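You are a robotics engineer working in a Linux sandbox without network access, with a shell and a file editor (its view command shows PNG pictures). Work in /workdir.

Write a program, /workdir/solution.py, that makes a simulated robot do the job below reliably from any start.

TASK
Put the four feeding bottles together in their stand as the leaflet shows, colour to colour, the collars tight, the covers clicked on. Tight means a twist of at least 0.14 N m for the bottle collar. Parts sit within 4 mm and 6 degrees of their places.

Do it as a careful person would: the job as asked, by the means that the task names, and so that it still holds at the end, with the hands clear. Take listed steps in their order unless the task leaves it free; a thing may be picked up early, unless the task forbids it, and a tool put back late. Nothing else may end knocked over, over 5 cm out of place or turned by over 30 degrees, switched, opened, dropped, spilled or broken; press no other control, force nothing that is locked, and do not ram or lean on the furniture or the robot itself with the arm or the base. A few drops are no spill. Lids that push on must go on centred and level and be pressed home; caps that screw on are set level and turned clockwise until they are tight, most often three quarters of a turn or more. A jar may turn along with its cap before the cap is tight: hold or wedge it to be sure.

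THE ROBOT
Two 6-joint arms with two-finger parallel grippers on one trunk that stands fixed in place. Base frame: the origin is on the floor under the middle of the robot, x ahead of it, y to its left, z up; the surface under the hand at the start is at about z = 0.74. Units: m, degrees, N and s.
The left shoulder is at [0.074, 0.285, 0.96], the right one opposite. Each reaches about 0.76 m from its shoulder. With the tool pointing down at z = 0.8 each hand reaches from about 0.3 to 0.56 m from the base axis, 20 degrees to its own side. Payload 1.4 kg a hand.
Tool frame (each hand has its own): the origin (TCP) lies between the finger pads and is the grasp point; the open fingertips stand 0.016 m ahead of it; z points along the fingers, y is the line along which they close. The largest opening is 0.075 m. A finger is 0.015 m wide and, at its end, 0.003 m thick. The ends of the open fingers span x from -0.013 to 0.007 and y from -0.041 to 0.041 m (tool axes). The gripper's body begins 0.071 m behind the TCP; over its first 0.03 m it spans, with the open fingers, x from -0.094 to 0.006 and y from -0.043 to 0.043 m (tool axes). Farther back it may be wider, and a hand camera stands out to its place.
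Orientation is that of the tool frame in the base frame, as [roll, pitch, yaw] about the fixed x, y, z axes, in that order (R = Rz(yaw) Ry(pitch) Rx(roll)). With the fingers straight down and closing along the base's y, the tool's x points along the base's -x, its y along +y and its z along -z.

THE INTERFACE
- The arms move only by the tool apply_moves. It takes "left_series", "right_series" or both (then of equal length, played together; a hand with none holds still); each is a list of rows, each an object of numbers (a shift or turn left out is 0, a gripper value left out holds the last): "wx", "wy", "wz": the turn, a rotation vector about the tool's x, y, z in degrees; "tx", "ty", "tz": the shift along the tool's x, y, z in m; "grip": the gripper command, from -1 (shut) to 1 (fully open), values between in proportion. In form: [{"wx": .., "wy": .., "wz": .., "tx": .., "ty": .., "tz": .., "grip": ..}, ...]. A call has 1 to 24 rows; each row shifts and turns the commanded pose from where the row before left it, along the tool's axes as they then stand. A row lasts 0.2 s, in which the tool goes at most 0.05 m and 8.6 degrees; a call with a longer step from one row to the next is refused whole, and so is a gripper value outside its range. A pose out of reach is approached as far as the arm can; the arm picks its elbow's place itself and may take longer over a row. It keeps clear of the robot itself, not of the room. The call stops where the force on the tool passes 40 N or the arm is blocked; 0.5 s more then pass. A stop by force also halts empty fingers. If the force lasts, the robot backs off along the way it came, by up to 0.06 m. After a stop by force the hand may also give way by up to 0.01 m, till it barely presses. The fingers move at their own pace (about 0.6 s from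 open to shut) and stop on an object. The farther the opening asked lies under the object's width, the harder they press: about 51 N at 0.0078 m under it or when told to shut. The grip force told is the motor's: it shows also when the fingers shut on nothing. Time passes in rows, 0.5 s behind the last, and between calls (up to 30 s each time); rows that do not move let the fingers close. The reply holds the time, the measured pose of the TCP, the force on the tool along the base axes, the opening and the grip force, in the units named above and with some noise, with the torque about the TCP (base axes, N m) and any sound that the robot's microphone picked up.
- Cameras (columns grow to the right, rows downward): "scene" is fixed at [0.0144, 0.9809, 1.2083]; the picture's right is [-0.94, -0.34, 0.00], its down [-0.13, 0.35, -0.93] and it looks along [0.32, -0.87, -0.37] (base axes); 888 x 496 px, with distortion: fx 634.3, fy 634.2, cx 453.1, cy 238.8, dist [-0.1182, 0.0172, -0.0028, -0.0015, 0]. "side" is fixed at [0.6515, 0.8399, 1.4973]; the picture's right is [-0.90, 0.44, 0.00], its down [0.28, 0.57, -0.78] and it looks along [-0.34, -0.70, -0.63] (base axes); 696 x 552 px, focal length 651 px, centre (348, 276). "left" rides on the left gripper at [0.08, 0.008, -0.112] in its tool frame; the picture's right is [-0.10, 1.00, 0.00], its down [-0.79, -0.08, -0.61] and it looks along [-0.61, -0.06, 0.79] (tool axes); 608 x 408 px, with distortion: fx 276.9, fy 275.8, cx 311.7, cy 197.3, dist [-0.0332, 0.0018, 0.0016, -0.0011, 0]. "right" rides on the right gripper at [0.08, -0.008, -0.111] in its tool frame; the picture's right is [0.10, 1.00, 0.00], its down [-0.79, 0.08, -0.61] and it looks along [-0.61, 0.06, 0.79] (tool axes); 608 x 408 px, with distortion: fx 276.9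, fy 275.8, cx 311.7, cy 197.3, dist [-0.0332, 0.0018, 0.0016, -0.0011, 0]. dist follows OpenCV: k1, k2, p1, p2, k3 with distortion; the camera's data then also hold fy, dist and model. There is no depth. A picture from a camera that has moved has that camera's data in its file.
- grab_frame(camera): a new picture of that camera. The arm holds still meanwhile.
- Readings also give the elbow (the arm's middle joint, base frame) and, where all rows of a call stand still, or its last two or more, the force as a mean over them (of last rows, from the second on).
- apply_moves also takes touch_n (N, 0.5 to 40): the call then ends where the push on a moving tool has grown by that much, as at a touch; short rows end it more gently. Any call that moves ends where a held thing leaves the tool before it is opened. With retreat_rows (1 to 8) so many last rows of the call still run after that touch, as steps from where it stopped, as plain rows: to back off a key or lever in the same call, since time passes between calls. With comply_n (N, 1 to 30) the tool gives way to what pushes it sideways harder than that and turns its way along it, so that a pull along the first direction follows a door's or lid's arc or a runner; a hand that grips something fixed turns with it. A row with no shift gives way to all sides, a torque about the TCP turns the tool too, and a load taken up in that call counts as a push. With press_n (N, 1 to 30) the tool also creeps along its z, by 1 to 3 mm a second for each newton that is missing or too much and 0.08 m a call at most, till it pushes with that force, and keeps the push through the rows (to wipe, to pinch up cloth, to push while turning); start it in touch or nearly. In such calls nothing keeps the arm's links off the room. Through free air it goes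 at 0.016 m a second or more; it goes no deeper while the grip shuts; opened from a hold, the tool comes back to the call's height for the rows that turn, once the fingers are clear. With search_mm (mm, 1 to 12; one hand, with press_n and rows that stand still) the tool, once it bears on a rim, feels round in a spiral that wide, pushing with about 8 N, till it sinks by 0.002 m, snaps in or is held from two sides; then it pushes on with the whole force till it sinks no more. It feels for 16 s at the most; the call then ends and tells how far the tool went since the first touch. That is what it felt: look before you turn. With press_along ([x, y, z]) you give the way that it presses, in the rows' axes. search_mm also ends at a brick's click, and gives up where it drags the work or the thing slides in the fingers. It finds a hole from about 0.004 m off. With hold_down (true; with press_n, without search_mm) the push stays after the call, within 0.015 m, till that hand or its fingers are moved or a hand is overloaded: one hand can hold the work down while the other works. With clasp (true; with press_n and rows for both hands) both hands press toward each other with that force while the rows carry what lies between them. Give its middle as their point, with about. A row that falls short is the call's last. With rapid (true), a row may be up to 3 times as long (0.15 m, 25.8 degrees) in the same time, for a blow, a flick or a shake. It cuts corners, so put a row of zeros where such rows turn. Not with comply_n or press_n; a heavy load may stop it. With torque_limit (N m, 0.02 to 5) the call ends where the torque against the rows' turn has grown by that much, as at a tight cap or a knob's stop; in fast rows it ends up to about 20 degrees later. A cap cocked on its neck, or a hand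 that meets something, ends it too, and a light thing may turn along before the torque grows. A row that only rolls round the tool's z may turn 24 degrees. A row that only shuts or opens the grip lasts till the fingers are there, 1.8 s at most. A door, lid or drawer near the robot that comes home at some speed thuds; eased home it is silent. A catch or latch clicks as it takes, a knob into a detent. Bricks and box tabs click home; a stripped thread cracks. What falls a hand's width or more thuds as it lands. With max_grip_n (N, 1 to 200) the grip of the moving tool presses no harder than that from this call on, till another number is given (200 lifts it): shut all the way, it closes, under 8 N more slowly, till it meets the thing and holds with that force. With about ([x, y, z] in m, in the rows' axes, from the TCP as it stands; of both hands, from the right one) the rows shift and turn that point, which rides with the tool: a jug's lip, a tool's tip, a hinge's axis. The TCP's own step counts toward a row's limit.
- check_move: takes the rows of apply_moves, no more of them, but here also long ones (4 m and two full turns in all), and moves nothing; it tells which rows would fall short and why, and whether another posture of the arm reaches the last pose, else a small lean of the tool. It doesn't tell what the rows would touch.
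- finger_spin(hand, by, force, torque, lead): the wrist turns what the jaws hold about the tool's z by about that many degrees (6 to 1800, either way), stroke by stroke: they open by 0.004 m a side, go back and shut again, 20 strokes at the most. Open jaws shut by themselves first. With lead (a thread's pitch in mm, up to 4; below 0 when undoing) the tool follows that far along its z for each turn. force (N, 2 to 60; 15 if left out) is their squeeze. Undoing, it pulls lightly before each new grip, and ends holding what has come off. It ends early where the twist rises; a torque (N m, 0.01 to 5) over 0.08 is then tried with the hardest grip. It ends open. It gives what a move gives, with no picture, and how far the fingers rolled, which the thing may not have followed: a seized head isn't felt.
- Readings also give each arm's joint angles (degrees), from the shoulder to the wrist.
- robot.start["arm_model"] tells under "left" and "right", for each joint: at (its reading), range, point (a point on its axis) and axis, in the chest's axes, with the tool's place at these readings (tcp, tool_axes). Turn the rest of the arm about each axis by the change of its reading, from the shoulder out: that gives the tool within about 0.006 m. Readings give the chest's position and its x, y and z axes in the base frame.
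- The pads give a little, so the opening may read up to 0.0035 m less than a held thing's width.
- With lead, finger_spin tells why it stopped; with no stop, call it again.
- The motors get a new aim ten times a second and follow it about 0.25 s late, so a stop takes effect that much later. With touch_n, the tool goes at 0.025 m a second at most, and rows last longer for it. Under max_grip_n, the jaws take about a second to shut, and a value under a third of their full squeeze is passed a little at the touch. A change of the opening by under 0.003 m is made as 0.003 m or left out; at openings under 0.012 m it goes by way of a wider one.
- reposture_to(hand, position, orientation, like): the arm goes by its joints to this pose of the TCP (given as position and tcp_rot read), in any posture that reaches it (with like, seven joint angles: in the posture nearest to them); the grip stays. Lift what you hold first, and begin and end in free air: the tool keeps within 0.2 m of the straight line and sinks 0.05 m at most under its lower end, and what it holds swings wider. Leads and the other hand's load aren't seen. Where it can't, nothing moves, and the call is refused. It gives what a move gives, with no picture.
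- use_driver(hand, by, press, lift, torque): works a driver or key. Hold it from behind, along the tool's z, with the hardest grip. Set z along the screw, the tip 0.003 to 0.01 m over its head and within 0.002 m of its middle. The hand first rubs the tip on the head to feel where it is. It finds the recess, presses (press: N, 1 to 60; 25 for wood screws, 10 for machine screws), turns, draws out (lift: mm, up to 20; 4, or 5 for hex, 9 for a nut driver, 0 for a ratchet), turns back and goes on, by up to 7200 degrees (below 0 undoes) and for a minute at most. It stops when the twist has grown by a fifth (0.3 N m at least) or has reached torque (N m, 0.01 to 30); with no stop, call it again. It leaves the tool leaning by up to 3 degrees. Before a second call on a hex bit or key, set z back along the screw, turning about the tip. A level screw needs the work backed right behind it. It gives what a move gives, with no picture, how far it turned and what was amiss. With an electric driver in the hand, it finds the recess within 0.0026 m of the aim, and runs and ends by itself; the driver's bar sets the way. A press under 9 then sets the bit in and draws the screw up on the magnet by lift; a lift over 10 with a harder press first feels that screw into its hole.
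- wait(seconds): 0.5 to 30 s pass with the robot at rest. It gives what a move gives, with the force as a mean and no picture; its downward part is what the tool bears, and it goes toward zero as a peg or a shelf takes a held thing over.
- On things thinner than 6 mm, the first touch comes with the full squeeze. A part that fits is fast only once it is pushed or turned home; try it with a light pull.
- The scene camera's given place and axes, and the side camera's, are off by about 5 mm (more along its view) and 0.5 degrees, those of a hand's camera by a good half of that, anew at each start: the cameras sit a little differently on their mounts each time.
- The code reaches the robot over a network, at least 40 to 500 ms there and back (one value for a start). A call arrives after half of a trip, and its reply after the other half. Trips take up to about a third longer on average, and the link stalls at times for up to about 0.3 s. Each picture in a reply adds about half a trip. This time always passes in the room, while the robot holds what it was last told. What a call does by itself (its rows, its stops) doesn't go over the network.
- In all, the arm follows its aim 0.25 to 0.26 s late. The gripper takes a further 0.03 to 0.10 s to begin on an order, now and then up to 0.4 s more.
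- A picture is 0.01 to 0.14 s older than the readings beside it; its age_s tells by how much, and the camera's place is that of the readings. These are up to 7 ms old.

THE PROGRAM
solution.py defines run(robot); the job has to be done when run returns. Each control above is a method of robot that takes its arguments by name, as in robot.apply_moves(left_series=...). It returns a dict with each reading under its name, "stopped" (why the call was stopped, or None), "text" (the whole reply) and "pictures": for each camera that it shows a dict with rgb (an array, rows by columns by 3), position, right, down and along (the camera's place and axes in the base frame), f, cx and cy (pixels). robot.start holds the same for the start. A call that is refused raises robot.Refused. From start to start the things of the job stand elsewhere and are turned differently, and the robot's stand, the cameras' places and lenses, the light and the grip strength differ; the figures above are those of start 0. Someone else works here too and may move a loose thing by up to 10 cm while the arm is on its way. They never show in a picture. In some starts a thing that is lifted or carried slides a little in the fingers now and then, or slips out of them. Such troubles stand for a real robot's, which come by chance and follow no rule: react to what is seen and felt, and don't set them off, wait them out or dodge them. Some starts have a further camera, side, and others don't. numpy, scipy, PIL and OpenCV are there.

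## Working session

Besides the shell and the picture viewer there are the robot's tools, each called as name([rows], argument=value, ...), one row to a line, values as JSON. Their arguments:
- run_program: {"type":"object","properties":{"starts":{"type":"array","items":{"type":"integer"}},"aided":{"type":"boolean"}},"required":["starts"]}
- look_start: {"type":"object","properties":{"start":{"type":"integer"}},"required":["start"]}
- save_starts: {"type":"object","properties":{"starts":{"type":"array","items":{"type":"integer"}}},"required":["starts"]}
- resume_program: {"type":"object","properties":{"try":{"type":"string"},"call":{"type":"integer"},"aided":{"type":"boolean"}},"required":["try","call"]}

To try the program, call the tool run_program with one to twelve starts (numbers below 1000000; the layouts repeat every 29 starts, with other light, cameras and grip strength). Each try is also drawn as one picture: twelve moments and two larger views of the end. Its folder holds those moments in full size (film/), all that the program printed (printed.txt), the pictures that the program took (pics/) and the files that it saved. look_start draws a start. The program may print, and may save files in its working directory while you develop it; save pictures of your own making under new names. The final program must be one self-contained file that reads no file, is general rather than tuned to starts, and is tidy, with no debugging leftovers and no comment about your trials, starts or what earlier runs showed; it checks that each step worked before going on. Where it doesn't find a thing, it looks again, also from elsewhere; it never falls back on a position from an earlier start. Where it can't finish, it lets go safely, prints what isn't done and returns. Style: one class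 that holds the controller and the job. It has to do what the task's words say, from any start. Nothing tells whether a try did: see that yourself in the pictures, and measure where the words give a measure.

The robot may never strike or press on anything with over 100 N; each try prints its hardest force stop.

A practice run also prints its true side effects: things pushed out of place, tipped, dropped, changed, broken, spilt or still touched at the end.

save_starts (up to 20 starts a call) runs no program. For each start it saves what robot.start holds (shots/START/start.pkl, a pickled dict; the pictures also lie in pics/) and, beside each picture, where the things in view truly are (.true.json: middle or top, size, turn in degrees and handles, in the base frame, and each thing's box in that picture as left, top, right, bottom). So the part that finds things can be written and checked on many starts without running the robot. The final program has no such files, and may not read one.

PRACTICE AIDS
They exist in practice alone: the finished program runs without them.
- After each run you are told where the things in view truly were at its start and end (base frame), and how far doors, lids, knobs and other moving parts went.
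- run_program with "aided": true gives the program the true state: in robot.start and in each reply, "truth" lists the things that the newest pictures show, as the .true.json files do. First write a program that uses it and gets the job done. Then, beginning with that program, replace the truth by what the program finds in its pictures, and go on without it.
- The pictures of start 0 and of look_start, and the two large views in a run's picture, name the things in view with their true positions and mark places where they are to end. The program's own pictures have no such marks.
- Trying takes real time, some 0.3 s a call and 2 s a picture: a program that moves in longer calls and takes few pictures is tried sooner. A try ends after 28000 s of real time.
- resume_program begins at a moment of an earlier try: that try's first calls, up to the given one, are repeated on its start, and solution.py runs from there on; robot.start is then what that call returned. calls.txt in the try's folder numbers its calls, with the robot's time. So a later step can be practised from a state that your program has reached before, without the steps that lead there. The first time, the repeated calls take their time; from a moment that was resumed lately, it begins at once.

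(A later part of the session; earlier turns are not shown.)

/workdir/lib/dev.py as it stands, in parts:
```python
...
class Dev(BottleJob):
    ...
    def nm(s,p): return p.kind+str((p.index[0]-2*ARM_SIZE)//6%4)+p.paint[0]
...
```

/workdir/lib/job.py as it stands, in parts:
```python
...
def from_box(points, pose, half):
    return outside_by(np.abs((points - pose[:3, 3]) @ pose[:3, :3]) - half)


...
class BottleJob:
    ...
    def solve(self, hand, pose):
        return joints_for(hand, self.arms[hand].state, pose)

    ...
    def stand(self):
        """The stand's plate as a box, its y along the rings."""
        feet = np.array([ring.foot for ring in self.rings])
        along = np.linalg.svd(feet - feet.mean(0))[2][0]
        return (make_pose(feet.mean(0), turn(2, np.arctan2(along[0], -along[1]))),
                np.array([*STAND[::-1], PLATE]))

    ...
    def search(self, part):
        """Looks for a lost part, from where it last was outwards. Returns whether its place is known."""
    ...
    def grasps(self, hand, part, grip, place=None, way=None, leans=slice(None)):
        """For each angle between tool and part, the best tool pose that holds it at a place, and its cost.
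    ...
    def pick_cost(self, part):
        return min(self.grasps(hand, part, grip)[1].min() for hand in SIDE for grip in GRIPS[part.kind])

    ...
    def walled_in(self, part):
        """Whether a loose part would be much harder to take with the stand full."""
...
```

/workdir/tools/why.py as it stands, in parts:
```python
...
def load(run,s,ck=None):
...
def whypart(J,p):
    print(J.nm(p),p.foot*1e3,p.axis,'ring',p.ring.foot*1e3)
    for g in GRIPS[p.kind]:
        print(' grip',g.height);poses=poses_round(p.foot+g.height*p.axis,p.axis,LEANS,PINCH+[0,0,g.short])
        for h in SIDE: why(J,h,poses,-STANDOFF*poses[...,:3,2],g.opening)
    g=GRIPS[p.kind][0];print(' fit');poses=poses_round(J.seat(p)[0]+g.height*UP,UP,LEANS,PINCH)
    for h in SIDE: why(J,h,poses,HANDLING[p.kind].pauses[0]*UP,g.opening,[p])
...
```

run_program(starts=[64,66,70,60,84,69,54,36,34,29,32,38], aided=true)

```text
start 64: the program ran to its end; ended at 2069 s after 1336 calls; force stops 0; side effects: none; picture: runs/029_start64/film.png
truly, at the start (base frame, m): bottle stand middle [0.591, 0.083, 0.758], turned -91.0 degrees; feeding bottle middle [0.468, 0.106, 0.802], turned 31.0 degrees; vent tube middle [0.37, 0.208, 0.751], turned 135.0 degrees; latex teat middle [0.214, -0.132, 0.76], turned -142.0 degrees; feeding bottle middle [0.354, 0.04, 0.802], turned 73.0 degrees; vent tube middle [0.383, 0.136, 0.751], turned 96.0 degrees; latex teat middle [0.257, -0.392, 0.76], turned -165.0 degrees; feeding bottle middle [0.267, 0.305, 0.802], turned -73.0 degrees; vent tube middle [0.331, -0.142, 0.751], turned 63.0 degrees; latex teat middle [0.348, -0.075, 0.76], turned 74.0 degrees; feeding bottle middle [0.612, 0.369, 0.802], turned -163.0 degrees; vent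 tube middle [0.483, -0.014, 0.751], turned 2.0 degrees; latex teat middle [0.347, -0.323, 0.76], turned 7.0 degrees; bottle collar middle [0.508, -0.158, 0.75], turned 161.0 degrees; teat cover middle [0.591, -0.314, 0.765], turned -37.0 degrees; bottle collar middle [0.493, -0.552, 0.75], turned -140.0 degrees
truly, at the end (base frame, m): bottle stand middle [0.594, 0.082, 0.758], turned -93.0 degrees; feeding bottle middle [0.607, 0.217, 0.81], turned -126.0 degrees; vent tube middle [0.607, 0.216, 0.831], turned -85.0 degrees; latex teat middle [0.602, 0.128, 0.894], turned 160.0 degrees; feeding bottle middle [0.601, 0.127, 0.81], turned -101.0 degrees; vent tube middle [0.601, 0.128, 0.831], turned -107.0 degrees; latex teat middle [0.592, -0.053, 0.894], turned 161.0 degrees; feeding bottle middle [0.596, 0.037, 0.81], turned -167.0 degrees; vent tube middle [0.592, -0.053, 0.831], turned -53.0 degrees; latex teat middle [0.607, 0.216, 0.894], turned -57.0 degrees; feeding bottle middle [0.591, -0.053, 0.81], turned -10.0 degrees; vent tube middle [0.596, 0.036, 0.831], turned 152.0 degrees; latex teat middle [0.596, 0.037, 0.894], turned 172.0 degrees; bottle collar middle [0.607, 0.217, 0.87], turned -162.0 degrees; teat cover middle [0.607, 0.217, 0.896], turned 29.0 degrees; bottle collar middle [0.601, 0.127, 0.87], turned 117.0 degrees
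The bottle for the yellow ring: the right arm was stopped: stopped in row 19 (right hand): the held thing left the tool; the commanded pose is now the measured one.
The bottle for the yellow ring: the left hand does not get to its place.
The teat for the green ring: the teat does not sit in its place.
The collar for the green ring: it is not where it was.
The cover for the yellow ring: it has not clicked.
All four bottles are put together.

start 66: the program ran to its end; ended at 1635 s after 1059 calls; force stops 0; side effects: none; picture: runs/029_start66/film.png
truly, at the start (base frame, m): bottle stand middle [0.516, 0.044, 0.758], turned -91.0 degrees; feeding bottle middle [0.502, 0.504, 0.802], turned 113.0 degrees; vent tube middle [0.411, 0.199, 0.755], turned -26.0 degrees; latex teat middle [0.434, -0.3, 0.76], turned 120.0 degrees; feeding bottle middle [0.415, 0.42, 0.802], turned 43.0 degrees; vent tube middle [0.619, 0.158, 0.751], turned 91.0 degrees; latex teat middle [0.72, -0.053, 0.76], turned -128.0 degrees; feeding bottle middle [0.655, 0.349, 0.802], turned 130.0 degrees; vent tube middle [0.329, 0.146, 0.755], turned -65.0 degrees; latex teat middle [0.412, -0.096, 0.76], turned 46.0 degrees; feeding bottle middle [0.478, 0.309, 0.802], turned -86.0 degrees; vent tube middle [0.628, 0.25, 0.751], turned 20.0 degrees; latex teat middle [0.369, -0.013, 0.76], turned 101.0 degrees; bottle collar middle [0.685, -0.166, 0.75], turned 60.0 degrees; teat cover middle [0.544, -0.387, 0.765], turned -67.0 degrees; bottle collar middle [0.678, 0.034, 0.75], turned -41.0 degrees
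truly, at the end (base frame, m): bottle stand middle [0.517, 0.043, 0.758], turned -92.0 degrees; feeding bottle middle [0.525, 0.177, 0.81], turned -66.0 degrees; vent tube middle [0.518, -0.093, 0.831], turned 52.0 degrees; latex teat middle [0.518, -0.093, 0.894], turned -39.0 degrees; feeding bottle middle [0.522, 0.087, 0.81], turned -37.0 degrees; vent tube middle [0.52, -0.002, 0.831], turned -60.0 degrees; latex teat middle [0.523, 0.086, 0.894], turned -68.0 degrees; feeding bottle middle [0.52, -0.002, 0.81], turned -100.0 degrees; vent tube middle [0.522, 0.087, 0.831], turned 65.0 degrees; latex teat middle [0.52, -0.001, 0.894], turned -121.0 degrees; feeding bottle middle [0.518, -0.092, 0.81], turned 45.0 degrees; vent tube middle [0.526, 0.178, 0.831], turned -126.0 degrees; latex teat middle [0.526, 0.178, 0.894], turned -18.0 degrees; bottle collar middle [0.525, 0.177, 0.87], turned 70.0 degrees; teat cover middle [0.525, 0.177, 0.896], turned 3.0 degrees; bottle collar middle [0.678, 0.034, 0.75], turned -41.0 degrees
The bottle for the pink ring: it is not where it was.
The collar for the yellow ring: the right hand does not get to its place.
The collar for the blue ring: no hand can get it to its place.
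The collar for the blue ring: no hand can get it to its place.
The collar for the blue ring: no hand can get it to its place.
The collar for the blue ring: no hand can get it to its place.
The collar for the blue ring: no hand can get it to its place.
The collar for the blue ring: no hand can get it to its place.
The collar for the blue ring: no hand can get it to its place.
The collar for the blue ring: no hand can get it to its place.
The collar for the blue ring: no hand can get it to its place.
Not done: a blue collar, a blue cover.

start 70: the program ran to its end; ended at 1817 s after 1199 calls; force stops 0; side effects: none; picture: runs/029_start70/film.png
truly, at the start (base frame, m): bottle stand middle [0.548, 0.015, 0.758], turned 88.0 degrees; feeding bottle middle [0.491, 0.292, 0.802], turned -86.0 degrees; vent tube middle [0.284, 0.319, 0.751], turned -123.0 degrees; latex teat middle [0.343, -0.35, 0.76], turned 84.0 degrees; feeding bottle middle [0.412, 0.306, 0.802], turned 174.0 degrees; vent tube middle [0.422, 0.202, 0.751], turned 3.0 degrees; latex teat middle [0.434, 0.002, 0.76], turned 26.0 degrees; feeding bottle middle [0.461, 0.391, 0.802], turned 45.0 degrees; vent tube middle [0.395, 0.054, 0.751], turned 112.0 degrees; latex teat middle [0.288, -0.345, 0.76], turned 6.0 degrees; feeding bottle middle [0.314, 0.483, 0.802], turned -127.0 degrees; vent tube middle [0.219, -0.172, 0.751], turned 176.0 degrees; latex teat middle [0.249, -0.22, 0.76], turned 95.0 degrees; bottle collar middle [0.437, -0.322, 0.75], turned -98.0 degrees; teat cover middle [0.404, -0.18, 0.765], turned 170.0 degrees; bottle collar middle [0.322, -0.508, 0.75], turned 101.0 degrees
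truly, at the end (base frame, m): bottle stand middle [0.559, 0.016, 0.758], turned 91.0 degrees; feeding bottle middle [0.558, -0.118, 0.81], turned 104.0 degrees; vent tube middle [0.553, 0.151, 0.831], turned -38.0 degrees; latex teat middle [0.558, -0.117, 0.894], turned -77.0 degrees; feeding bottle middle [0.557, -0.029, 0.81], turned 59.0 degrees; vent tube middle [0.555, 0.063, 0.831], turned -93.0 degrees; latex teat middle [0.553, 0.152, 0.894], turned -70.0 degrees; feeding bottle middle [0.555, 0.062, 0.81], turned 178.0 degrees; vent tube middle [0.556, -0.029, 0.831], turned 5.0 degrees; latex teat middle [0.556, -0.028, 0.894], turned -97.0 degrees; feeding bottle middle [0.554, 0.151, 0.81], turned 28.0 degrees; vent tube middle [0.557, -0.117, 0.831], turned -49.0 degrees; bottle collar middle [0.558, -0.118, 0.87], turned -20.0 degrees; teat cover middle [0.558, -0.118, 0.896], turned 128.0 degrees; bottle collar middle [0.557, -0.029, 0.87], turned -19.0 degrees; teat cover middle [0.557, -0.029, 0.896], turned -9.0 degrees
The collar for the blue ring: it is not where it was.
The collar for the blue ring: it is not where it was.
The cover for the green ring: the hand cannot put it there.
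All four bottles are put together.

start 60: the program ran to its end; ended at 1556 s after 1007 calls; force stops 0; side effects: none; picture: runs/029_start60/film.png
truly, at the start (base frame, m): bottle stand middle [0.488, 0.067, 0.758], turned -83.0 degrees; feeding bottle middle [0.497, 0.523, 0.802], turned 11.0 degrees; vent tube middle [0.357, 0.058, 0.751], turned 148.0 degrees; latex teat middle [0.385, 0.278, 0.76], turned -90.0 degrees; feeding bottle middle [0.432, 0.349, 0.802], turned 82.0 degrees; vent tube middle [0.357, 0.338, 0.751], turned -147.0 degrees; latex teat middle [0.562, -0.152, 0.76], turned 174.0 degrees; feeding bottle middle [0.61, 0.367, 0.802], turned -27.0 degrees; vent tube middle [0.658, 0.284, 0.751], turned -93.0 degrees; latex teat middle [0.303, -0.374, 0.76], turned -10.0 degrees; feeding bottle middle [0.374, 0.444, 0.802], turned -87.0 degrees; vent tube middle [0.613, 0.006, 0.751], turned 68.0 degrees; latex teat middle [0.742, -0.169, 0.76], turned -61.0 degrees; bottle collar middle [0.387, -0.265, 0.75], turned 88.0 degrees; teat cover middle [0.637, -0.125, 0.765], turned 1.0 degrees; bottle collar middle [0.281, -0.186, 0.75], turned 100.0 degrees
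truly, at the end (base frame, m): bottle stand middle [0.488, 0.067, 0.758], turned -83.0 degrees; feeding bottle middle [0.476, 0.201, 0.81], turned -122.0 degrees; vent tube middle [0.507, -0.068, 0.831], turned -39.0 degrees; latex teat middle [0.476, 0.201, 0.894], turned 168.0 degrees; feeding bottle middle [0.487, 0.113, 0.81], turned 178.0 degrees; vent tube middle [0.476, 0.201, 0.831], turned -3.0 degrees; latex teat middle [0.487, 0.114, 0.894], turned 32.0 degrees; feeding bottle middle [0.498, 0.022, 0.81], turned 112.0 degrees; vent tube middle [0.486, 0.114, 0.831], turned -34.0 degrees; latex teat middle [0.507, -0.068, 0.894], turned -147.0 degrees; feeding bottle middle [0.507, -0.067, 0.81], turned 93.0 degrees; vent tube middle [0.498, 0.023, 0.831], turned -75.0 degrees; latex teat middle [0.499, 0.023, 0.894], turned 153.0 degrees; bottle collar middle [0.476, 0.201, 0.87], turned -136.0 degrees; teat cover middle [0.476, 0.201, 0.896], turned 32.0 degrees; bottle collar middle [0.487, 0.113, 0.87], turned 154.0 degrees
All four bottles are put together.

start 84: the program ran to its end; ended at 1628 s after 974 calls; force stops 0; side effects: none; picture: runs/029_start84/film.png
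truly, at the start (base frame, m): bottle stand middle [0.477, -0.053, 0.758], turned 122.0 degrees; feeding bottle middle [0.468, 0.242, 0.802], turned 69.0 degrees; vent tube middle [0.259, 0.366, 0.751], turned 108.0 degrees; latex teat middle [0.233, -0.274, 0.76], turned -158.0 degrees; feeding bottle middle [0.384, 0.205, 0.802], turned 152.0 degrees; vent tube middle [0.428, 0.446, 0.751], turned 139.0 degrees; latex teat middle [0.222, -0.069, 0.76], turned -70.0 degrees; feeding bottle middle [0.379, 0.357, 0.802], turned 161.0 degrees; vent tube middle [0.196, 0.018, 0.749], turned -2.0 degrees; latex teat middle [0.468, -0.364, 0.76], turned -66.0 degrees; feeding bottle middle [0.516, 0.344, 0.802], turned 69.0 degrees; vent tube middle [0.204, 0.096, 0.751], turned -14.0 degrees; latex teat middle [0.47, -0.561, 0.76], turned -109.0 degrees; bottle collar middle [0.425, -0.434, 0.75], turned 168.0 degrees; teat cover middle [0.281, -0.151, 0.765], turned 37.0 degrees; bottle collar middle [0.484, -0.281, 0.75], turned -85.0 degrees
truly, at the end (base frame, m): bottle stand middle [0.477, -0.053, 0.758], turned 122.0 degrees; feeding bottle middle [0.546, -0.17, 0.81], turned -88.0 degrees; vent tube middle [0.451, -0.017, 0.831], turned -44.0 degrees; latex teat middle [0.451, -0.016, 0.894], turned 153.0 degrees; feeding bottle middle [0.497, -0.093, 0.81], turned 25.0 degrees; vent tube middle [0.402, 0.061, 0.831], turned -88.0 degrees; latex teat middle [0.402, 0.06, 0.894], turned -53.0 degrees; feeding bottle middle [0.451, -0.016, 0.81], turned 22.0 degrees; vent tube middle [0.546, -0.171, 0.831], turned -122.0 degrees; latex teat middle [0.497, -0.093, 0.894], turned -127.0 degrees; feeding bottle middle [0.402, 0.06, 0.81], turned -91.0 degrees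; vent tube middle [0.497, -0.093, 0.831], turned 33.0 degrees; latex teat middle [0.547, -0.171, 0.894], turned 149.0 degrees; bottle collar middle [0.546, -0.17, 0.87], turned -119.0 degrees; teat cover middle [0.546, -0.17, 0.896], turned -65.0 degrees; bottle collar middle [0.497, -0.093, 0.87], turned 30.0 degrees
All four bottles are put together.

start 69: the program ran to its end; ended at 1842 s after 1104 calls; force stops 0; side effects: none; picture: runs/029_start69/film.png
truly, at the start (base frame, m): bottle stand middle [0.465, -0.042, 0.758], turned -90.0 degrees; feeding bottle middle [0.315, 0.265, 0.802], turned 161.0 degrees; vent tube middle [0.376, 0.057, 0.759], turned 8.0 degrees; latex teat middle [0.353, -0.22, 0.76], turned 50.0 degrees; feeding bottle middle [0.537, 0.216, 0.802], turned -128.0 degrees; vent tube middle [0.599, 0.083, 0.751], turned -88.0 degrees; latex teat middle [0.276, -0.181, 0.76], turned -73.0 degrees; feeding bottle middle [0.456, 0.314, 0.802], turned -38.0 degrees; vent tube middle [0.547, -0.034, 0.751], turned 49.0 degrees; latex teat middle [0.355, -0.553, 0.76], turned -44.0 degrees; feeding bottle middle [0.719, 0.177, 0.802], turned 57.0 degrees; vent tube middle [0.605, 0.021, 0.751], turned -71.0 degrees; latex teat middle [0.361, -0.442, 0.76], turned -89.0 degrees; bottle collar middle [0.299, -0.468, 0.75], turned -160.0 degrees; teat cover middle [0.68, -0.556, 0.765], turned 91.0 degrees; bottle collar middle [0.443, -0.313, 0.75], turned -44.0 degrees
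truly, at the end (base frame, m): bottle stand middle [0.466, -0.042, 0.758], turned -90.0 degrees; feeding bottle middle [0.468, 0.094, 0.81], turned 37.0 degrees; vent tube middle [0.468, 0.094, 0.831], turned -87.0 degrees; latex teat middle [0.47, 0.002, 0.894], turned -76.0 degrees; feeding bottle middle [0.47, 0.002, 0.81], turned 41.0 degrees; vent tube middle [0.47, 0.002, 0.831], turned 11.0 degrees; latex teat middle [0.468, 0.094, 0.894], turned -129.0 degrees; feeding bottle middle [0.469, -0.087, 0.81], turned -153.0 degrees; vent tube middle [0.47, -0.178, 0.831], turned -67.0 degrees; latex teat middle [0.471, -0.179, 0.894], turned -100.0 degrees; feeding bottle middle [0.471, -0.178, 0.81], turned -95.0 degrees; vent tube middle [0.468, -0.087, 0.831], turned -36.0 degrees; latex teat middle [0.468, -0.087, 0.894], turned -99.0 degrees; bottle collar middle [0.468, 0.094, 0.87], turned -74.0 degrees; teat cover middle [0.468, 0.094, 0.896], turned 119.0 degrees; bottle collar middle [0.47, 0.002, 0.87], turned 35.0 degrees
The teat for the green ring: the teat does not sit in its place.
The cover for the pink ring: it is not where it was.
All four bottles are put together.

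start 54: the program ran to its end; ended at 1431 s after 989 calls; force stops 0; side effects: none; picture: runs/029_start54/film.png
truly, at the start (base frame, m): bottle stand middle [0.426, 0.0, 0.758], turned -90.0 degrees; feeding bottle middle [0.45, 0.281, 0.802], turned 106.0 degrees; vent tube middle [0.575, 0.14, 0.751], turned 86.0 degrees; latex teat middle [0.515, 0.075, 0.76], turned 179.0 degrees; feeding bottle middle [0.582, 0.274, 0.802], turned -105.0 degrees; vent tube middle [0.315, 0.212, 0.751], turned 175.0 degrees; latex teat middle [0.261, -0.239, 0.76], turned -38.0 degrees; feeding bottle middle [0.232, 0.336, 0.802], turned 80.0 degrees; vent tube middle [0.3, 0.131, 0.751], turned 12.0 degrees; latex teat middle [0.328, -0.037, 0.76], turned 142.0 degrees; feeding bottle middle [0.428, 0.433, 0.802], turned 61.0 degrees; vent tube middle [0.274, 0.196, 0.755], turned -9.0 degrees; latex teat middle [0.34, -0.206, 0.76], turned -62.0 degrees; bottle collar middle [0.232, -0.032, 0.75], turned -72.0 degrees; teat cover middle [0.578, -0.132, 0.765], turned -93.0 degrees; bottle collar middle [0.383, -0.559, 0.75], turned 48.0 degrees
truly, at the end (base frame, m): bottle stand middle [0.426, 0.004, 0.758], turned -90.0 degrees; feeding bottle middle [0.43, 0.138, 0.81], turned -1.0 degrees; vent tube middle [0.431, -0.13, 0.831], turned -42.0 degrees; latex teat middle [0.431, 0.138, 0.894], turned 143.0 degrees; feeding bottle middle [0.43, 0.05, 0.81], turned 89.0 degrees; vent tube middle [0.431, -0.042, 0.831], turned -68.0 degrees; latex teat middle [0.431, -0.13, 0.894], turned 87.0 degrees; feeding bottle middle [0.431, -0.042, 0.81], turned -22.0 degrees; vent tube middle [0.43, 0.05, 0.831], turned -20.0 degrees; latex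 teat middle [0.43, 0.05, 0.894], turned 44.0 degrees; feeding bottle middle [0.431, -0.13, 0.81], turned -121.0 degrees; vent tube middle [0.431, 0.139, 0.831], turned -83.0 degrees; latex teat middle [0.432, -0.043, 0.894], turned -155.0 degrees; bottle collar middle [0.43, 0.138, 0.87], turned 141.0 degrees; teat cover middle [0.43, 0.138, 0.896], turned -93.0 degrees; bottle collar middle [0.43, 0.05, 0.87], turned -164.0 degrees
The vent for the blue ring: the left hand does not get to its place.
The vent for the blue ring: the left hand does not get to its place.
All four bottles are put together.

start 36: the program ran to its end; ended at 1746 s after 1119 calls; force stops 0; side effects: none; picture: runs/029_start36/film.png
truly, at the start (base frame, m): bottle stand middle [0.476, -0.05, 0.758], turned -90.0 degrees; feeding bottle middle [0.541, 0.265, 0.802], turned 23.0 degrees; vent tube middle [0.278, 0.157, 0.755], turned -125.0 degrees; latex teat middle [0.286, -0.142, 0.76], turned -88.0 degrees; feeding bottle middle [0.543, 0.399, 0.802], turned -97.0 degrees; vent tube middle [0.338, -0.024, 0.754], turned -37.0 degrees; latex teat middle [0.363, -0.435, 0.76], turned 45.0 degrees; feeding bottle middle [0.29, 0.24, 0.802], turned 97.0 degrees; vent tube middle [0.282, 0.302, 0.751], turned 90.0 degrees; latex teat middle [0.283, -0.238, 0.76], turned -115.0 degrees; feeding bottle middle [0.607, 0.066, 0.802], turned -10.0 degrees; vent tube middle [0.584, -0.167, 0.751], turned 134.0 degrees; latex teat middle [0.245, -0.015, 0.76], turned -22.0 degrees; bottle collar middle [0.394, -0.317, 0.75], turned 171.0 degrees; teat cover middle [0.39, -0.105, 0.765], turned 172.0 degrees; bottle collar middle [0.488, -0.604, 0.75], turned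 79.0 degrees
truly, at the end (base frame, m): bottle stand middle [0.477, -0.051, 0.758], turned -90.0 degrees; feeding bottle middle [0.48, 0.085, 0.81], turned -101.0 degrees; vent tube middle [0.482, -0.006, 0.831], turned -68.0 degrees; latex teat middle [0.482, -0.006, 0.894], turned 177.0 degrees; feeding bottle middle [0.482, -0.006, 0.81], turned 59.0 degrees; vent tube middle [0.481, -0.096, 0.831], turned -57.0 degrees; latex teat middle [0.482, -0.187, 0.894], turned -9.0 degrees; feeding bottle middle [0.481, -0.095, 0.81], turned -127.0 degrees; vent tube middle [0.48, 0.085, 0.831], turned 13.0 degrees; latex teat middle [0.481, -0.096, 0.894], turned 169.0 degrees; feeding bottle middle [0.482, -0.186, 0.81], turned -121.0 degrees; vent tube middle [0.483, -0.186, 0.831], turned -97.0 degrees; latex teat middle [0.48, 0.085, 0.894], turned -13.0 degrees; bottle collar middle [0.48, 0.085, 0.87], turned -93.0 degrees; teat cover middle [0.48, 0.085, 0.896], turned 152.0 degrees; bottle collar middle [0.482, -0.006, 0.87], turned 153.0 degrees
The teat for the green ring: the teat does not sit in its place.
The teat for the green ring: the teat does not sit in its place.
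The teat for the green ring: it is not where it was.
The collar for the blue ring: the right hand does not get to its place.
All four bottles are put together.

start 34: the program ran to its end; ended at 1595 s after 1068 calls; force stops 0; side effects: none; picture: runs/029_start34/film.png
truly, at the start (base frame, m): bottle stand middle [0.488, -0.082, 0.758], turned -89.0 degrees; feeding bottle middle [0.521, 0.233, 0.802], turned -94.0 degrees; vent tube middle [0.344, 0.439, 0.751], turned -16.0 degrees; latex teat middle [0.397, -0.048, 0.76], turned -60.0 degrees; feeding bottle middle [0.452, 0.322, 0.802], turned -93.0 degrees; vent tube middle [0.232, -0.004, 0.745], turned 94.0 degrees; latex teat middle [0.434, -0.312, 0.76], turned -32.0 degrees; feeding bottle middle [0.56, 0.446, 0.802], turned 127.0 degrees; vent tube middle [0.423, 0.228, 0.751], turned -145.0 degrees; latex teat middle [0.397, -0.174, 0.76], turned 9.0 degrees; feeding bottle middle [0.618, 0.358, 0.802], turned -30.0 degrees; vent tube middle [0.294, 0.041, 0.751], turned 85.0 degrees; latex teat middle [0.296, -0.071, 0.76], turned 5.0 degrees; bottle collar middle [0.513, -0.501, 0.75], turned 14.0 degrees; teat cover middle [0.612, 0.078, 0.765], turned -10.0 degrees; bottle collar middle [0.599, -0.037, 0.75], turned -84.0 degrees
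truly, at the end (base frame, m): bottle stand middle [0.489, -0.082, 0.758], turned -89.0 degrees; feeding bottle middle [0.491, 0.054, 0.81], turned 177.0 degrees; vent tube middle [0.491, 0.053, 0.831], turned 13.0 degrees; latex teat middle [0.491, 0.054, 0.894], turned -108.0 degrees; feeding bottle middle [0.493, -0.036, 0.81], turned 126.0 degrees; vent tube middle [0.495, -0.216, 0.831], turned 176.0 degrees; latex teat middle [0.495, -0.216, 0.894], turned 86.0 degrees; feeding bottle middle [0.493, -0.127, 0.81], turned 30.0 degrees; vent tube middle [0.492, -0.035, 0.831], turned 33.0 degrees; latex teat middle [0.494, -0.128, 0.894], turned -28.0 degrees; feeding bottle middle [0.495, -0.217, 0.81], turned 144.0 degrees; vent tube middle [0.493, -0.128, 0.831], turned -1.0 degrees; latex teat middle [0.492, -0.035, 0.894], turned -39.0 degrees; bottle collar middle [0.491, 0.054, 0.87], turned -175.0 degrees; teat cover middle [0.491, 0.054, 0.896], turned 8.0 degrees; bottle collar middle [0.493, -0.036, 0.87], turned 49.0 degrees
The teat for the blue ring: it is not where it was.
The teat for the blue ring: it is not where it was.
All four bottles are put together.

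start 29: the program ran to its end; ended at 1520 s after 1092 calls; force stops 0; side effects: none; picture: runs/029_start29/film.png
truly, at the start (base frame, m): bottle stand middle [0.485, 0.007, 0.758], turned 92.0 degrees; feeding bottle middle [0.377, 0.393, 0.802], turned 113.0 degrees; vent tube middle [0.35, 0.144, 0.751], turned 105.0 degrees; latex teat middle [0.261, -0.043, 0.76], turned -26.0 degrees; feeding bottle middle [0.267, 0.358, 0.802], turned 8.0 degrees; vent tube middle [0.261, 0.285, 0.755], turned -76.0 degrees; latex teat middle [0.266, -0.214, 0.76], turned -95.0 degrees; feeding bottle middle [0.33, 0.531, 0.802], turned 142.0 degrees; vent tube middle [0.315, 0.022, 0.751], turned -99.0 degrees; latex teat middle [0.255, -0.343, 0.76], turned -34.0 degrees; feeding bottle middle [0.578, 0.316, 0.802], turned 16.0 degrees; vent tube middle [0.218, 0.085, 0.751], turned -172.0 degrees; latex teat middle [0.429, -0.444, 0.76], turned -121.0 degrees; bottle collar middle [0.461, -0.371, 0.75], turned 150.0 degrees; teat cover middle [0.522, -0.462, 0.765], turned -146.0 degrees; bottle collar middle [0.592, -0.362, 0.75], turned -1.0 degrees
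truly, at the end (base frame, m): bottle stand middle [0.486, 0.007, 0.758], turned 92.0 degrees; feeding bottle middle [0.486, -0.129, 0.81], turned -163.0 degrees; vent tube middle [0.483, 0.052, 0.831], turned 50.0 degrees; latex teat middle [0.478, 0.141, 0.894], turned 166.0 degrees; feeding bottle middle [0.485, -0.039, 0.81], turned -89.0 degrees; vent tube middle [0.478, 0.141, 0.831], turned -48.0 degrees; latex teat middle [0.483, 0.052, 0.894], turned -169.0 degrees; feeding bottle middle [0.482, 0.052, 0.81], turned -69.0 degrees; vent tube middle [0.488, -0.129, 0.831], turned -79.0 degrees; latex teat middle [0.484, -0.038, 0.894], turned -125.0 degrees; feeding bottle middle [0.478, 0.142, 0.81], turned 148.0 degrees; vent tube middle [0.485, -0.038, 0.831], turned -18.0 degrees; latex teat middle [0.487, -0.128, 0.894], turned 140.0 degrees; bottle collar middle [0.486, -0.129, 0.87], turned -140.0 degrees; teat cover middle [0.486, -0.129, 0.896], turned -106.0 degrees; bottle collar middle [0.485, -0.039, 0.87], turned 92.0 degrees
The vent for the blue ring: the right arm was stopped: it is out of reach.
All four bottles are put together.

start 32: the program ran to its end; ended at 1921 s after 1097 calls; force stops 0; side effects: none; picture: runs/029_start32/film.png
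truly, at the start (base frame, m): bottle stand middle [0.44, 0.038, 0.758], turned -88.0 degrees; feeding bottle middle [0.325, 0.442, 0.802], turned 176.0 degrees; vent tube middle [0.421, 0.355, 0.751], turned -65.0 degrees; latex teat middle [0.543, 0.109, 0.76], turned 129.0 degrees; feeding bottle middle [0.479, 0.53, 0.802], turned -6.0 degrees; vent tube middle [0.326, 0.187, 0.755], turned -34.0 degrees; latex teat middle [0.555, -0.149, 0.76], turned 66.0 degrees; feeding bottle middle [0.568, 0.184, 0.802], turned 39.0 degrees; vent tube middle [0.267, 0.356, 0.751], turned -49.0 degrees; latex teat middle [0.337, 0.009, 0.76], turned 25.0 degrees; feeding bottle middle [0.566, 0.337, 0.802], turned 174.0 degrees; vent tube middle [0.244, 0.217, 0.755], turned -61.0 degrees; latex teat middle [0.663, -0.147, 0.76], turned 168.0 degrees; bottle collar middle [0.345, -0.258, 0.75], turned -89.0 degrees; teat cover middle [0.476, -0.214, 0.765], turned -95.0 degrees; bottle collar middle [0.346, -0.398, 0.75], turned -3.0 degrees
truly, at the end (base frame, m): bottle stand middle [0.44, 0.038, 0.758], turned -88.0 degrees; feeding bottle middle [0.44, 0.172, 0.81], turned -13.0 degrees; vent tube middle [0.444, 0.082, 0.831], turned -44.0 degrees; feeding bottle middle [0.444, 0.083, 0.81], turned 86.0 degrees; vent tube middle [0.451, -0.097, 0.831], turned 18.0 degrees; latex teat middle [0.45, -0.097, 0.894], turned -44.0 degrees; feeding bottle middle [0.447, -0.008, 0.81], turned -97.0 degrees; vent tube middle [0.44, 0.172, 0.831], turned 11.0 degrees; latex teat middle [0.444, 0.082, 0.894], turned -129.0 degrees; feeding bottle middle [0.45, -0.097, 0.81], turned -8.0 degrees; vent tube middle [0.447, -0.008, 0.831], turned -72.0 degrees; latex teat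 middle [0.447, -0.008, 0.894], turned 68.0 degrees; bottle collar middle [0.44, 0.172, 0.87], turned 59.0 degrees; teat cover middle [0.44, 0.172, 0.896], turned -95.0 degrees; bottle collar middle [0.444, 0.083, 0.87], turned 143.0 degrees; teat cover middle [0.444, 0.083, 0.896], turned 159.0 degrees
The teat for the yellow ring: the teat does not sit in its place.
The teat for the yellow ring: it is not where it was.
All four bottles are put together.

start 38: the program ran to its end; ended at 1482 s after 938 calls; force stops 0; side effects: none; picture: runs/029_start38/film.png
truly, at the start (base frame, m): bottle stand middle [0.426, 0.0, 0.758], turned -90.0 degrees; feeding bottle middle [0.607, 0.05, 0.802], turned -86.0 degrees; vent tube middle [0.449, 0.403, 0.751], turned 169.0 degrees; latex teat middle [0.252, -0.183, 0.76], turned 48.0 degrees; feeding bottle middle [0.348, 0.268, 0.802], turned -1.0 degrees; vent tube middle [0.206, 0.014, 0.751], turned 180.0 degrees; latex teat middle [0.233, -0.256, 0.76], turned -60.0 degrees; feeding bottle middle [0.62, 0.422, 0.802], turned -39.0 degrees; vent tube middle [0.548, 0.235, 0.751], turned -117.0 degrees; latex teat middle [0.466, -0.306, 0.76], turned -26.0 degrees; feeding bottle middle [0.253, 0.341, 0.802], turned -87.0 degrees; vent tube middle [0.325, -0.019, 0.751], turned -79.0 degrees; latex teat middle [0.565, -0.126, 0.76], turned -128.0 degrees; bottle collar middle [0.379, -0.273, 0.75], turned -6.0 degrees; teat cover middle [0.523, 0.05, 0.765], turned -45.0 degrees; bottle collar middle [0.635, -0.02, 0.75], turned 170.0 degrees
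truly, at the end (base frame, m): bottle stand middle [0.427, -0.001, 0.758], turned -90.0 degrees; feeding bottle middle [0.431, 0.134, 0.81], turned 143.0 degrees; vent tube middle [0.432, 0.135, 0.831], turned -12.0 degrees; latex teat middle [0.431, 0.046, 0.894], turned 31.0 degrees; feeding bottle middle [0.431, 0.045, 0.81], turned -128.0 degrees; vent tube middle [0.432, -0.136, 0.831], turned -37.0 degrees; latex teat middle [0.431, -0.045, 0.894], turned -126.0 degrees; feeding bottle middle [0.43, -0.045, 0.81], turned 140.0 degrees; vent tube middle [0.431, 0.046, 0.831], turned 75.0 degrees; latex teat middle [0.432, -0.137, 0.894], turned -85.0 degrees; feeding bottle middle [0.432, -0.137, 0.81], turned 175.0 degrees; vent tube middle [0.43, -0.045, 0.831], turned -52.0 degrees; latex teat middle [0.432, 0.135, 0.894], turned 101.0 degrees; bottle collar middle [0.431, 0.134, 0.87], turned 153.0 degrees; teat cover middle [0.431, 0.134, 0.896], turned 14.0 degrees; bottle collar middle [0.431, 0.045, 0.87], turned -77.0 degrees
All four bottles are put together.
```

```bash
cd /workdir && cp -r src /tmp/src_029 && cat tools/tr.py tools/lg.sh; grep -n "PLAN\|STEP\|TROUBLE" runs/029_start66/log.txt | cut -c1-170 | head -60
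```

```text
"""tr.py run pattern before [width]: compact log lines that lead up to each trouble"""
import sys,re,glob
run,pat,n=sys.argv[1],sys.argv[2],int(sys.argv[3]);w=int(sys.argv[4]) if len(sys.argv)>4 else 150
def short(l):
    l=re.sub(r'(left|right)_series=',lambda m:m.group(1)[0].upper(),l.rstrip());l=re.sub(r' T\[[^\]]*\]','',l);l=re.sub(r'max_grip_n','G',l)
    l=re.sub(r'\[(0\.\d+), (-?0\.\d+), ([01]\.\d+)\]',lambda m:'[%.1f %.1f %.1f]'%tuple(1e3*float(x) for x in m.groups()),l)
    l=re.sub(r'stops so far.\s?\d+|; the commanded pose is now the measured one|RuntimeError','',l)
    return re.sub(' +',' ',l.replace(', ',' '))[:w]
if __name__=='__main__':
  for f in sorted(glob.glob('/workdir/runs/%s*/log.txt'%run)):
    L=[l for l in open(f) if 'TRUTH' not in l[:8] and not l.startswith('CHECK')]
    for i,l in enumerate(L):
        if l.startswith('TROUBLE') and re.search(pat,l):
            print('==',f.split('/')[-2]);print('\n'.join(short(x) for x in L[max(0,i-n):i+1]))
#!/bin/bash
# short log: lg.sh run [from] [to]
sed -E 's/(left|right)_series/\1/g; s/, /,/g; s/ +/ /g; s/max_grip_n/G/' /workdir/runs/$1/log.txt | sed -n "${2:-1},${3:-\$}p" | cut -c1-${W:-230}
52:STEP bottle0p ring pink setbacks 0 t 79 cpu 13 [515.14 506.82 739.99] [0. 0. 1.]
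53: PLAN 11.1 vent0p left h90 z [ 0.62 -0.14 -0.78] lean 120 (array([0.63, 0.41, 0.74]), array([0.  , 0.99, 0.14])) cpu 3.0
88:STEP bottle0p ring pink setbacks 0.5 t 123 cpu 18 [515.35 506.77 739.94] [0. 0. 1.]
89: PLAN 34.0 collar1b left h10 z [ 0.59 -0.49 -0.64] lean 50 (array([0.72, 0.25, 0.74]), array([0., 0., 1.])) cpu 1.4
97:TROUBLE bottle0p RuntimeError('it is not where it was') ['bring', 'make_way', 'pick']
102:STEP bottle0p ring pink setbacks 1.5 t 150 cpu 31 [515.46 506.8  739.95] [0. 0. 1.]
103: PLAN 1.4 bottle0p left h83 z [ 0.32  0.12 -0.94] lean 20 None cpu 0.5
139:STEP bottle3g ring green setbacks 0 t 198 cpu 51 [491.31 310.83 739.99] [0. 0. 1.]
140: PLAN 1.7 bottle3g left h83 z [ 0.68  0.   -0.74] lean 42 None cpu 0.9
178:STEP bottle2y ring yellow setbacks 0 t 250 cpu 70 [669.46 350.28 740.03] [0. 0. 1.]
179: PLAN 1.8 bottle2y left h83 z [ 0.64  0.   -0.77] lean 40 None cpu 0.4
218:STEP bottle1b ring blue setbacks 0 t 303 cpu 90 [429.05 422.13 740.04] [0. 0. 1.]
219: PLAN 1.7 bottle1b left h83 z [ 0.4   0.14 -0.91] lean 25 None cpu 0.6
255:STEP vent3p ring green setbacks 0 t 354 cpu 111 [403.3  156.29 751.79] [0.42 0.9  0.06]
256: PLAN 3.7 vent3p left h90 z [ 0.06 -0.26 -0.96] lean 75 None cpu 1.1
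289:STEP vent1p ring blue setbacks 0 t 388 cpu 114 [385.13 166.81 750.55] [-0.91 -0.42  0.07]
290: PLAN 4.0 vent1p left h90 z [ 0.11  0.23 -0.97] lean 75 None cpu 0.9
324:STEP vent2p ring pink setbacks 0 t 423 cpu 116 [625.59 295.02 744.3 ] [ 0.33 -0.93  0.14]
325: PLAN 7.4 vent2p left h90 z [ 0.36 -0.6  -0.72] lean 125 (array([0.43, 0.37, 0.74]), array([0.99, 0.  , 0.14])) cpu 0.4
357:STEP vent2p ring pink setbacks 0.5 t 456 cpu 119 [433.48 367.3  744.35] [0.99 0.01 0.13]
358: PLAN 4.5 vent2p left h90 z [ 0.04  0.17 -0.98] lean 85 None cpu 0.4
394:STEP vent0p ring yellow setbacks 0 t 488 cpu 121 [632.77 408.39 743.8 ] [0.02 0.99 0.13]
395: PLAN 7.5 vent0p left h90 z [ 0.35  0.2  -0.92] lean 95 None cpu 0.4
432:STEP teat3y ring green setbacks 0 t 526 cpu 124 [ 443.33 -300.91  740.25] [0. 0. 1.]
433: PLAN 2.7 teat3y right h15 z [ 0.42  0.   -0.91] lean 25 None cpu 1.0
465:STEP teat0y ring pink setbacks 0 t 560 cpu 129 [379.38 -13.15 739.99] [0. 0. 1.]
466: PLAN 2.5 teat0y left h15 z [ 0.32 -0.27 -0.91] lean 25 None cpu 2.1
502:STEP teat1y ring yellow setbacks 0 t 600 cpu 134 [421.96 -96.1  740.05] [0. 0. 1.]
503: PLAN 2.6 teat1y left h15 z [ 0.37 -0.44 -0.82] lean 35 None cpu 1.8
536:STEP teat2y ring blue setbacks 0 t 633 cpu 139 [731.01 -53.99 740.2 ] [0. 0. 1.]
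537: PLAN 10.5 teat2y right h32 z [ 0.75  0.43 -0.5 ] lean 60 (array([ 0.42, -0.14,  0.74]), array([0., 0., 1.])) cpu 3.8
574:STEP teat2y ring blue setbacks 0.5 t 678 cpu 146 [ 423.23 -141.43  740.  ] [0. 0. 1.]
575: PLAN 2.5 teat2y left h15 z [ 0.32 -0.38 -0.87] lean 30 None cpu 1.7
610:STEP collar3g ring green setbacks 0 t 717 cpu 150 [ 436.8  -453.15  740.04] [0. 0. 1.]
611: PLAN 2.8 collar3g right h11 z [ 0.4  -0.14 -0.91] lean 25 None cpu 0.8
758:STEP collar2y ring yellow setbacks 0 t 916 cpu 161 [ 395.4  -215.2   739.78] [0. 0. 1.]
759: PLAN 3.1 collar2y left h11 z [ 0.32 -0.56 -0.77] lean 40 None cpu 1.5
820:TROUBLE collar2y RuntimeError('the right hand does not get to its place') ['tighten', 'tighten', 'screw', 'settle']
825:STEP collar2y ring yellow setbacks 1 t 996 cpu 167 [531.2   -3.9  862.99] [ 0.01 -0.    1.  ]
918:STEP collar0p ring pink setbacks 0 t 1140 cpu 175 [ 696.14 -166.41  740.06] [0. 0. 1.]
919: PLAN 8.0 collar0p right h11 z [ 0.59  0.49 -0.64] lean 50 (array([ 0.42, -0.14,  0.74]), array([0., 0., 1.])) cpu 2.4
952:STEP collar0p ring pink setbacks 0.5 t 1179 cpu 180 [ 422.69 -143.11  739.93] [0. 0. 1.]
953: PLAN 2.7 collar0p left h11 z [ 0.32 -0.38 -0.87] lean 30 None cpu 1.9
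1070:STEP collar1b ring blue setbacks 0 t 1342 cpu 189 [688.09  33.71 739.82] [0. 0. 1.]
1071: PLAN inf cpu 0.6
1072:TROUBLE collar1b RuntimeError('no hand can get it to its place') ['bring']
1077:STEP collar1b ring blue setbacks 1 t 1347 cpu 190 [688.09  33.71 739.82] [0. 0. 1.]
1078: PLAN inf cpu 0.5
1079:TROUBLE collar1b RuntimeError('no hand can get it to its place') ['bring']
1083:STEP collar1b ring blue setbacks 2 t 1350 cpu 190 [688.09  33.71 739.82] [0. 0. 1.]
1084: PLAN inf cpu 0.5
1085:TROUBLE collar1b RuntimeError('no hand can get it to its place') ['bring']
1089:STEP collar1b ring blue setbacks 3 t 1353 cpu 191 [688.09  33.71 739.82] [0. 0. 1.]
1090: PLAN inf cpu 0.5
1091:TROUBLE collar1b RuntimeError('no hand can get it to its place') ['bring']
1095:STEP collar1b ring blue setbacks 4 t 1356 cpu 191 [688.09  33.71 739.82] [0. 0. 1.]
1096: PLAN inf cpu 0.5
1097:TROUBLE collar1b RuntimeError('no hand can get it to its place') ['bring']
1101:STEP collar1b ring blue setbacks 5 t 1358 cpu 192 [688.09  33.71 739.82] [0. 0. 1.]
1102: PLAN inf cpu 0.5
```

```bash
cd /workdir && tools/lg.sh 029_start66 86 104 | cut -c1-260; cat > /tmp/far.py <<'EOF'
import sys;sys.path.insert(0,'/workdir/tools')
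from why import *
cks=sorted(int(re.search(r'ck_(\d+)',f)[1]) for f in glob.glob('/workdir/runs/029_start66/ck_*'))
for ck in (cks[1],cks[2],cks[-1]):
  J=load('029',66,ck)
  p=[p for p in J.parts if J.nm(p)=='collar1b'][0]
  print(ck,p.foot*1e3,p.lost,J.walled_in(p),J.pick_cost(p), from_box(p.foot,*J.stand()),J.boxes['leaflet'][0][:3,3])
  for h in SIDE:
    for grip in GRIPS['collar']:
      P,c=J.grasps(h,p,grip)
      i=c.argmin();print(' ',h,grip.height,grip.opening,grip.short,'%.1f'%c[i],'lean %.0f'%(LEANS[i]/DEG),P[i][:3,2],J.solve(h,P[i])/DEG)
  whypart(J,p)
EOF
python3 /tmp/far.py; sed -n 30,50p tools/why.py
```

```text
 look 29 #78 left botp50 venp96
CHECKPOINT 78 78
STEP bottle0p ring pink setbacks 0.5 t 123 cpu 18 [515.35 506.77 739.94] [0. 0. 1.]
 PLAN 34.0 collar1b left h10 z [ 0.59 -0.49 -0.64] lean 50 (array([0.72,0.25,0.74]),array([0.,0.,1.])) cpu 1.4
 #79 136.3 left=1 G=200 [0.6242,0.4907,0.8058] [-163.6,38.1,-81.0] F[2.2,1.8,-1.1] T[-0.02,0.02,0.01] g58.2/0
 #80 141.5 left=22 [0.6638,0.0513,0.8169] [-178.1,47.0,142.3] F[-11.3,2.7,1.2] T[-0.02,-0.01,0.06] g58.2/0
 look 30 #81 left ring83 teay89 colp97 colb100 covp93 covy93 covg70
 #82 143.5 left=4 [0.6719,0.0448,0.7831] [-177.8,47.9,142.8] F[-4.0,1.6,0.9] T[0.04,0.04,0.0] g58.2/0
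 #83 144.6 left=1 [0.6724,0.0425,0.7819] [-178.0,48.1,142.6] F[8.7,-2.5,-1.2] T[0.0,0.08,-0.03] g58.2/0
 #84 145.5 left=1 [0.6725,0.0449,0.7788] [-177.8,47.6,142.9] F[5.7,-2.2,-0.5] T[0.05,0.03,0.0] g58.2/0
 look 31 #85 left teay97 colp73 colb38 covy88 covg74
TROUBLE bottle0p RuntimeError('it is not where it was') ['bring','make_way','pick']
 #86 147.1 wait seconds=0.5 [0.6718,0.044,0.7784] [-177.8,47.6,142.8] F[-0.3,0.6,0.2] T[-0.02,0.02,-0.01] g58.2/0 [0.2207,-0.5193,1.0228] [180.0,10.6,124.9] F[-0.4,0.9,-1.1] T[0.02,0.02,0.01] g75.0/0
 #87 148.4 left=3 [0.6718,0.0438,0.8277] [-178.0,47.7,142.6] F[0.6,0.0,-0.5] T[0.0,-0.06,-0.01] g58.2/0
 #88 149.5 wait seconds=0.5 [0.6718,0.0438,0.8279] [-178.1,47.7,142.6] F[0.1,-0.3,0.1] T[0.01,-0.03,0.01] g58.2/0 [0.2207,-0.5193,1.0228] [180.0,10.6,124.9] F[0.3,0.1,-0.1] T[-0.01,0.0,0.0] g75.0/0
CHECKPOINT 88 88
STEP bottle0p ring pink setbacks 1.5 t 150 cpu 31 [515.46 506.8 739.95] [0. 0. 1.]
 PLAN 1.4 bottle0p left h83 z [ 0.32 0.12 -0.94] lean 20 None cpu 0.5
 #89 168.0 left=1 G=200 [0.6723,0.0432,0.8317] [-178.0,47.6,142.6] F[1.1,0.0,0.7] T[-0.02,0.0,-0.01] g68.4/0
78 [690.9   34.59 739.86] False True 26.12947113943309 0.1149048442924399 [0.89 0.02 0.86]
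  left 0.011 0.064 0.0 inf lean -180 [-0.  0.  1.] [ -25.12  126.55   13.76 -136.8    -2.02   24.07]
  left 0.011 0.056 0.0 inf lean -180 [-0.  0.  1.] [ -25.12  126.55   13.76 -136.8    -2.02   24.07]
  left 0.01 0.058 0.007 26.1 lean 50 [ 0.59 -0.49 -0.64] [-20.    81.15  34.13  19.16  14.58  11.9 ]
  left 0.009 0.058 0.013 28.4 lean 48 [ 0.56 -0.47 -0.68] [-20.07  83.09  27.82  26.05  13.96  12.52]
  right 0.011 0.064 0.0 inf lean -180 [-0.  0.  1.] [  30.59  125.37   13.09 -135.53    1.73  -33.16]
  right 0.011 0.056 0.0 inf lean -180 [-0.  0.  1.] [  30.59  125.37   13.09 -135.53    1.73  -33.16]
  right 0.01 0.058 0.007 inf lean -180 [-0.  0.  1.] [  30.6   125.84   13.09 -135.99    1.73  -33.17]
  right 0.009 0.058 0.013 inf lean -180 [-0.  0.  1.] [  30.61  126.24   13.09 -136.4     1.73  -33.18]
collar1b [690.9   34.59 739.86] [0. 0. 1.] ring [533.46  89.68 740.02]
 grip 0.011
  left at-grip ok 115, with way 108 (best margin 37 joint 1) best room -14.1 at stage 2 ('ring0p', np.int64(18)) z [ 0.61 -0.51 -0.61]
  right at-grip ok 63, with way 63 (best margin 29 joint 1) best room -28.5 at stage 0 ('stand', np.int64(18)) z [ 0.75  0.43 -0.5 ]
 grip 0.011
  left at-grip ok 115, with way 108 (best margin 37 joint 1) best room -14.1 at stage 2 ('ring0p', np.int64(18)) z [ 0.61 -0.51 -0.61]
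  right at-grip ok 63, with way 63 (best margin 29 joint 1) best room -28.5 at stage 0 ('stand', np.int64(18)) z [ 0.75  0.43 -0.5 ]
 grip 0.01
  left at-grip ok 124, with way 115 (best margin 39 joint 1) best room -5.6 at stage 1 ('ring0p', np.int64(18)) z [ 0.59 -0.49 -0.64]
  right at-grip ok 72, with way 70 (best margin 31 joint 2) best room -21.9 at stage 0 ('table', np.int64(18)) z [ 0.57  0.68 -0.46]
 grip 0.009
  left at-grip ok 131, with way 121 (best margin 40 joint 1) best room -2.5 at stage 1 ('ring0p', np.int64(18)) z [ 0.56 -0.47 -0.68]
  right at-grip ok 82, with way 79 (best margin 33 joint 1) best room -14.3 at stage 1 ('stand', np.int64(18)) z [ 0.56  0.66 -0.5 ]
 fit
        o+=' best room %.1f at stage %d %s z %s'%(room[k,i]*1e3,k,limiter(J,hand,q[ok][i,k],gap,skip),P[ok][i,:3,2])
    print(o)
def whypart(J,p):
    print(J.nm(p),p.foot*1e3,p.axis,'ring',p.ring.foot*1e3)
    for g in GRIPS[p.kind]:
        print(' grip',g.height);poses=poses_round(p.foot+g.height*p.axis,p.axis,LEANS,PINCH+[0,0,g.short])
        for h in SIDE: why(J,h,poses,-STANDOFF*poses[...,:3,2],g.opening)
    g=GRIPS[p.kind][0];print(' fit');poses=poses_round(J.seat(p)[0]+g.height*UP,UP,LEANS,PINCH)
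    for h in SIDE: why(J,h,poses,HANDLING[p.kind].pauses[0]*UP,g.opening,[p])
if __name__=='__main__':
    J=load(sys.argv[1],int(sys.argv[2]))
    while p:=J.next_part():
        if p.lost: p.setbacks=99;continue
        seat=J.seat(p)[0]
        if J.plan(p,seat).cost==np.inf: whypart(J,p)
        J.set_part(p,seat,UP,.001,.01);p.fitted=p.done=TrueTraceback (most recent call last):
  File "/tmp/far.py", line 12, in <module>
    whypart(J,p)
    ~~~~~~~^^^^^
  File "/workdir/tools/why.py", line 37, in whypart
    g=GRIPS[p.kind][0];print(' fit');poses=poses_round(J.seat(p)[0]+g.height*UP,UP,LEANS,PINCH)
                                                       ~~~~~~^^^
  File "/workdir/lib/job.py", line 1648, in seat
    bottle = self.stack(part.ring)[0]
             ~~~~~~~~~~~~~~~~~~~~~^^^
IndexError: list index out of range
```

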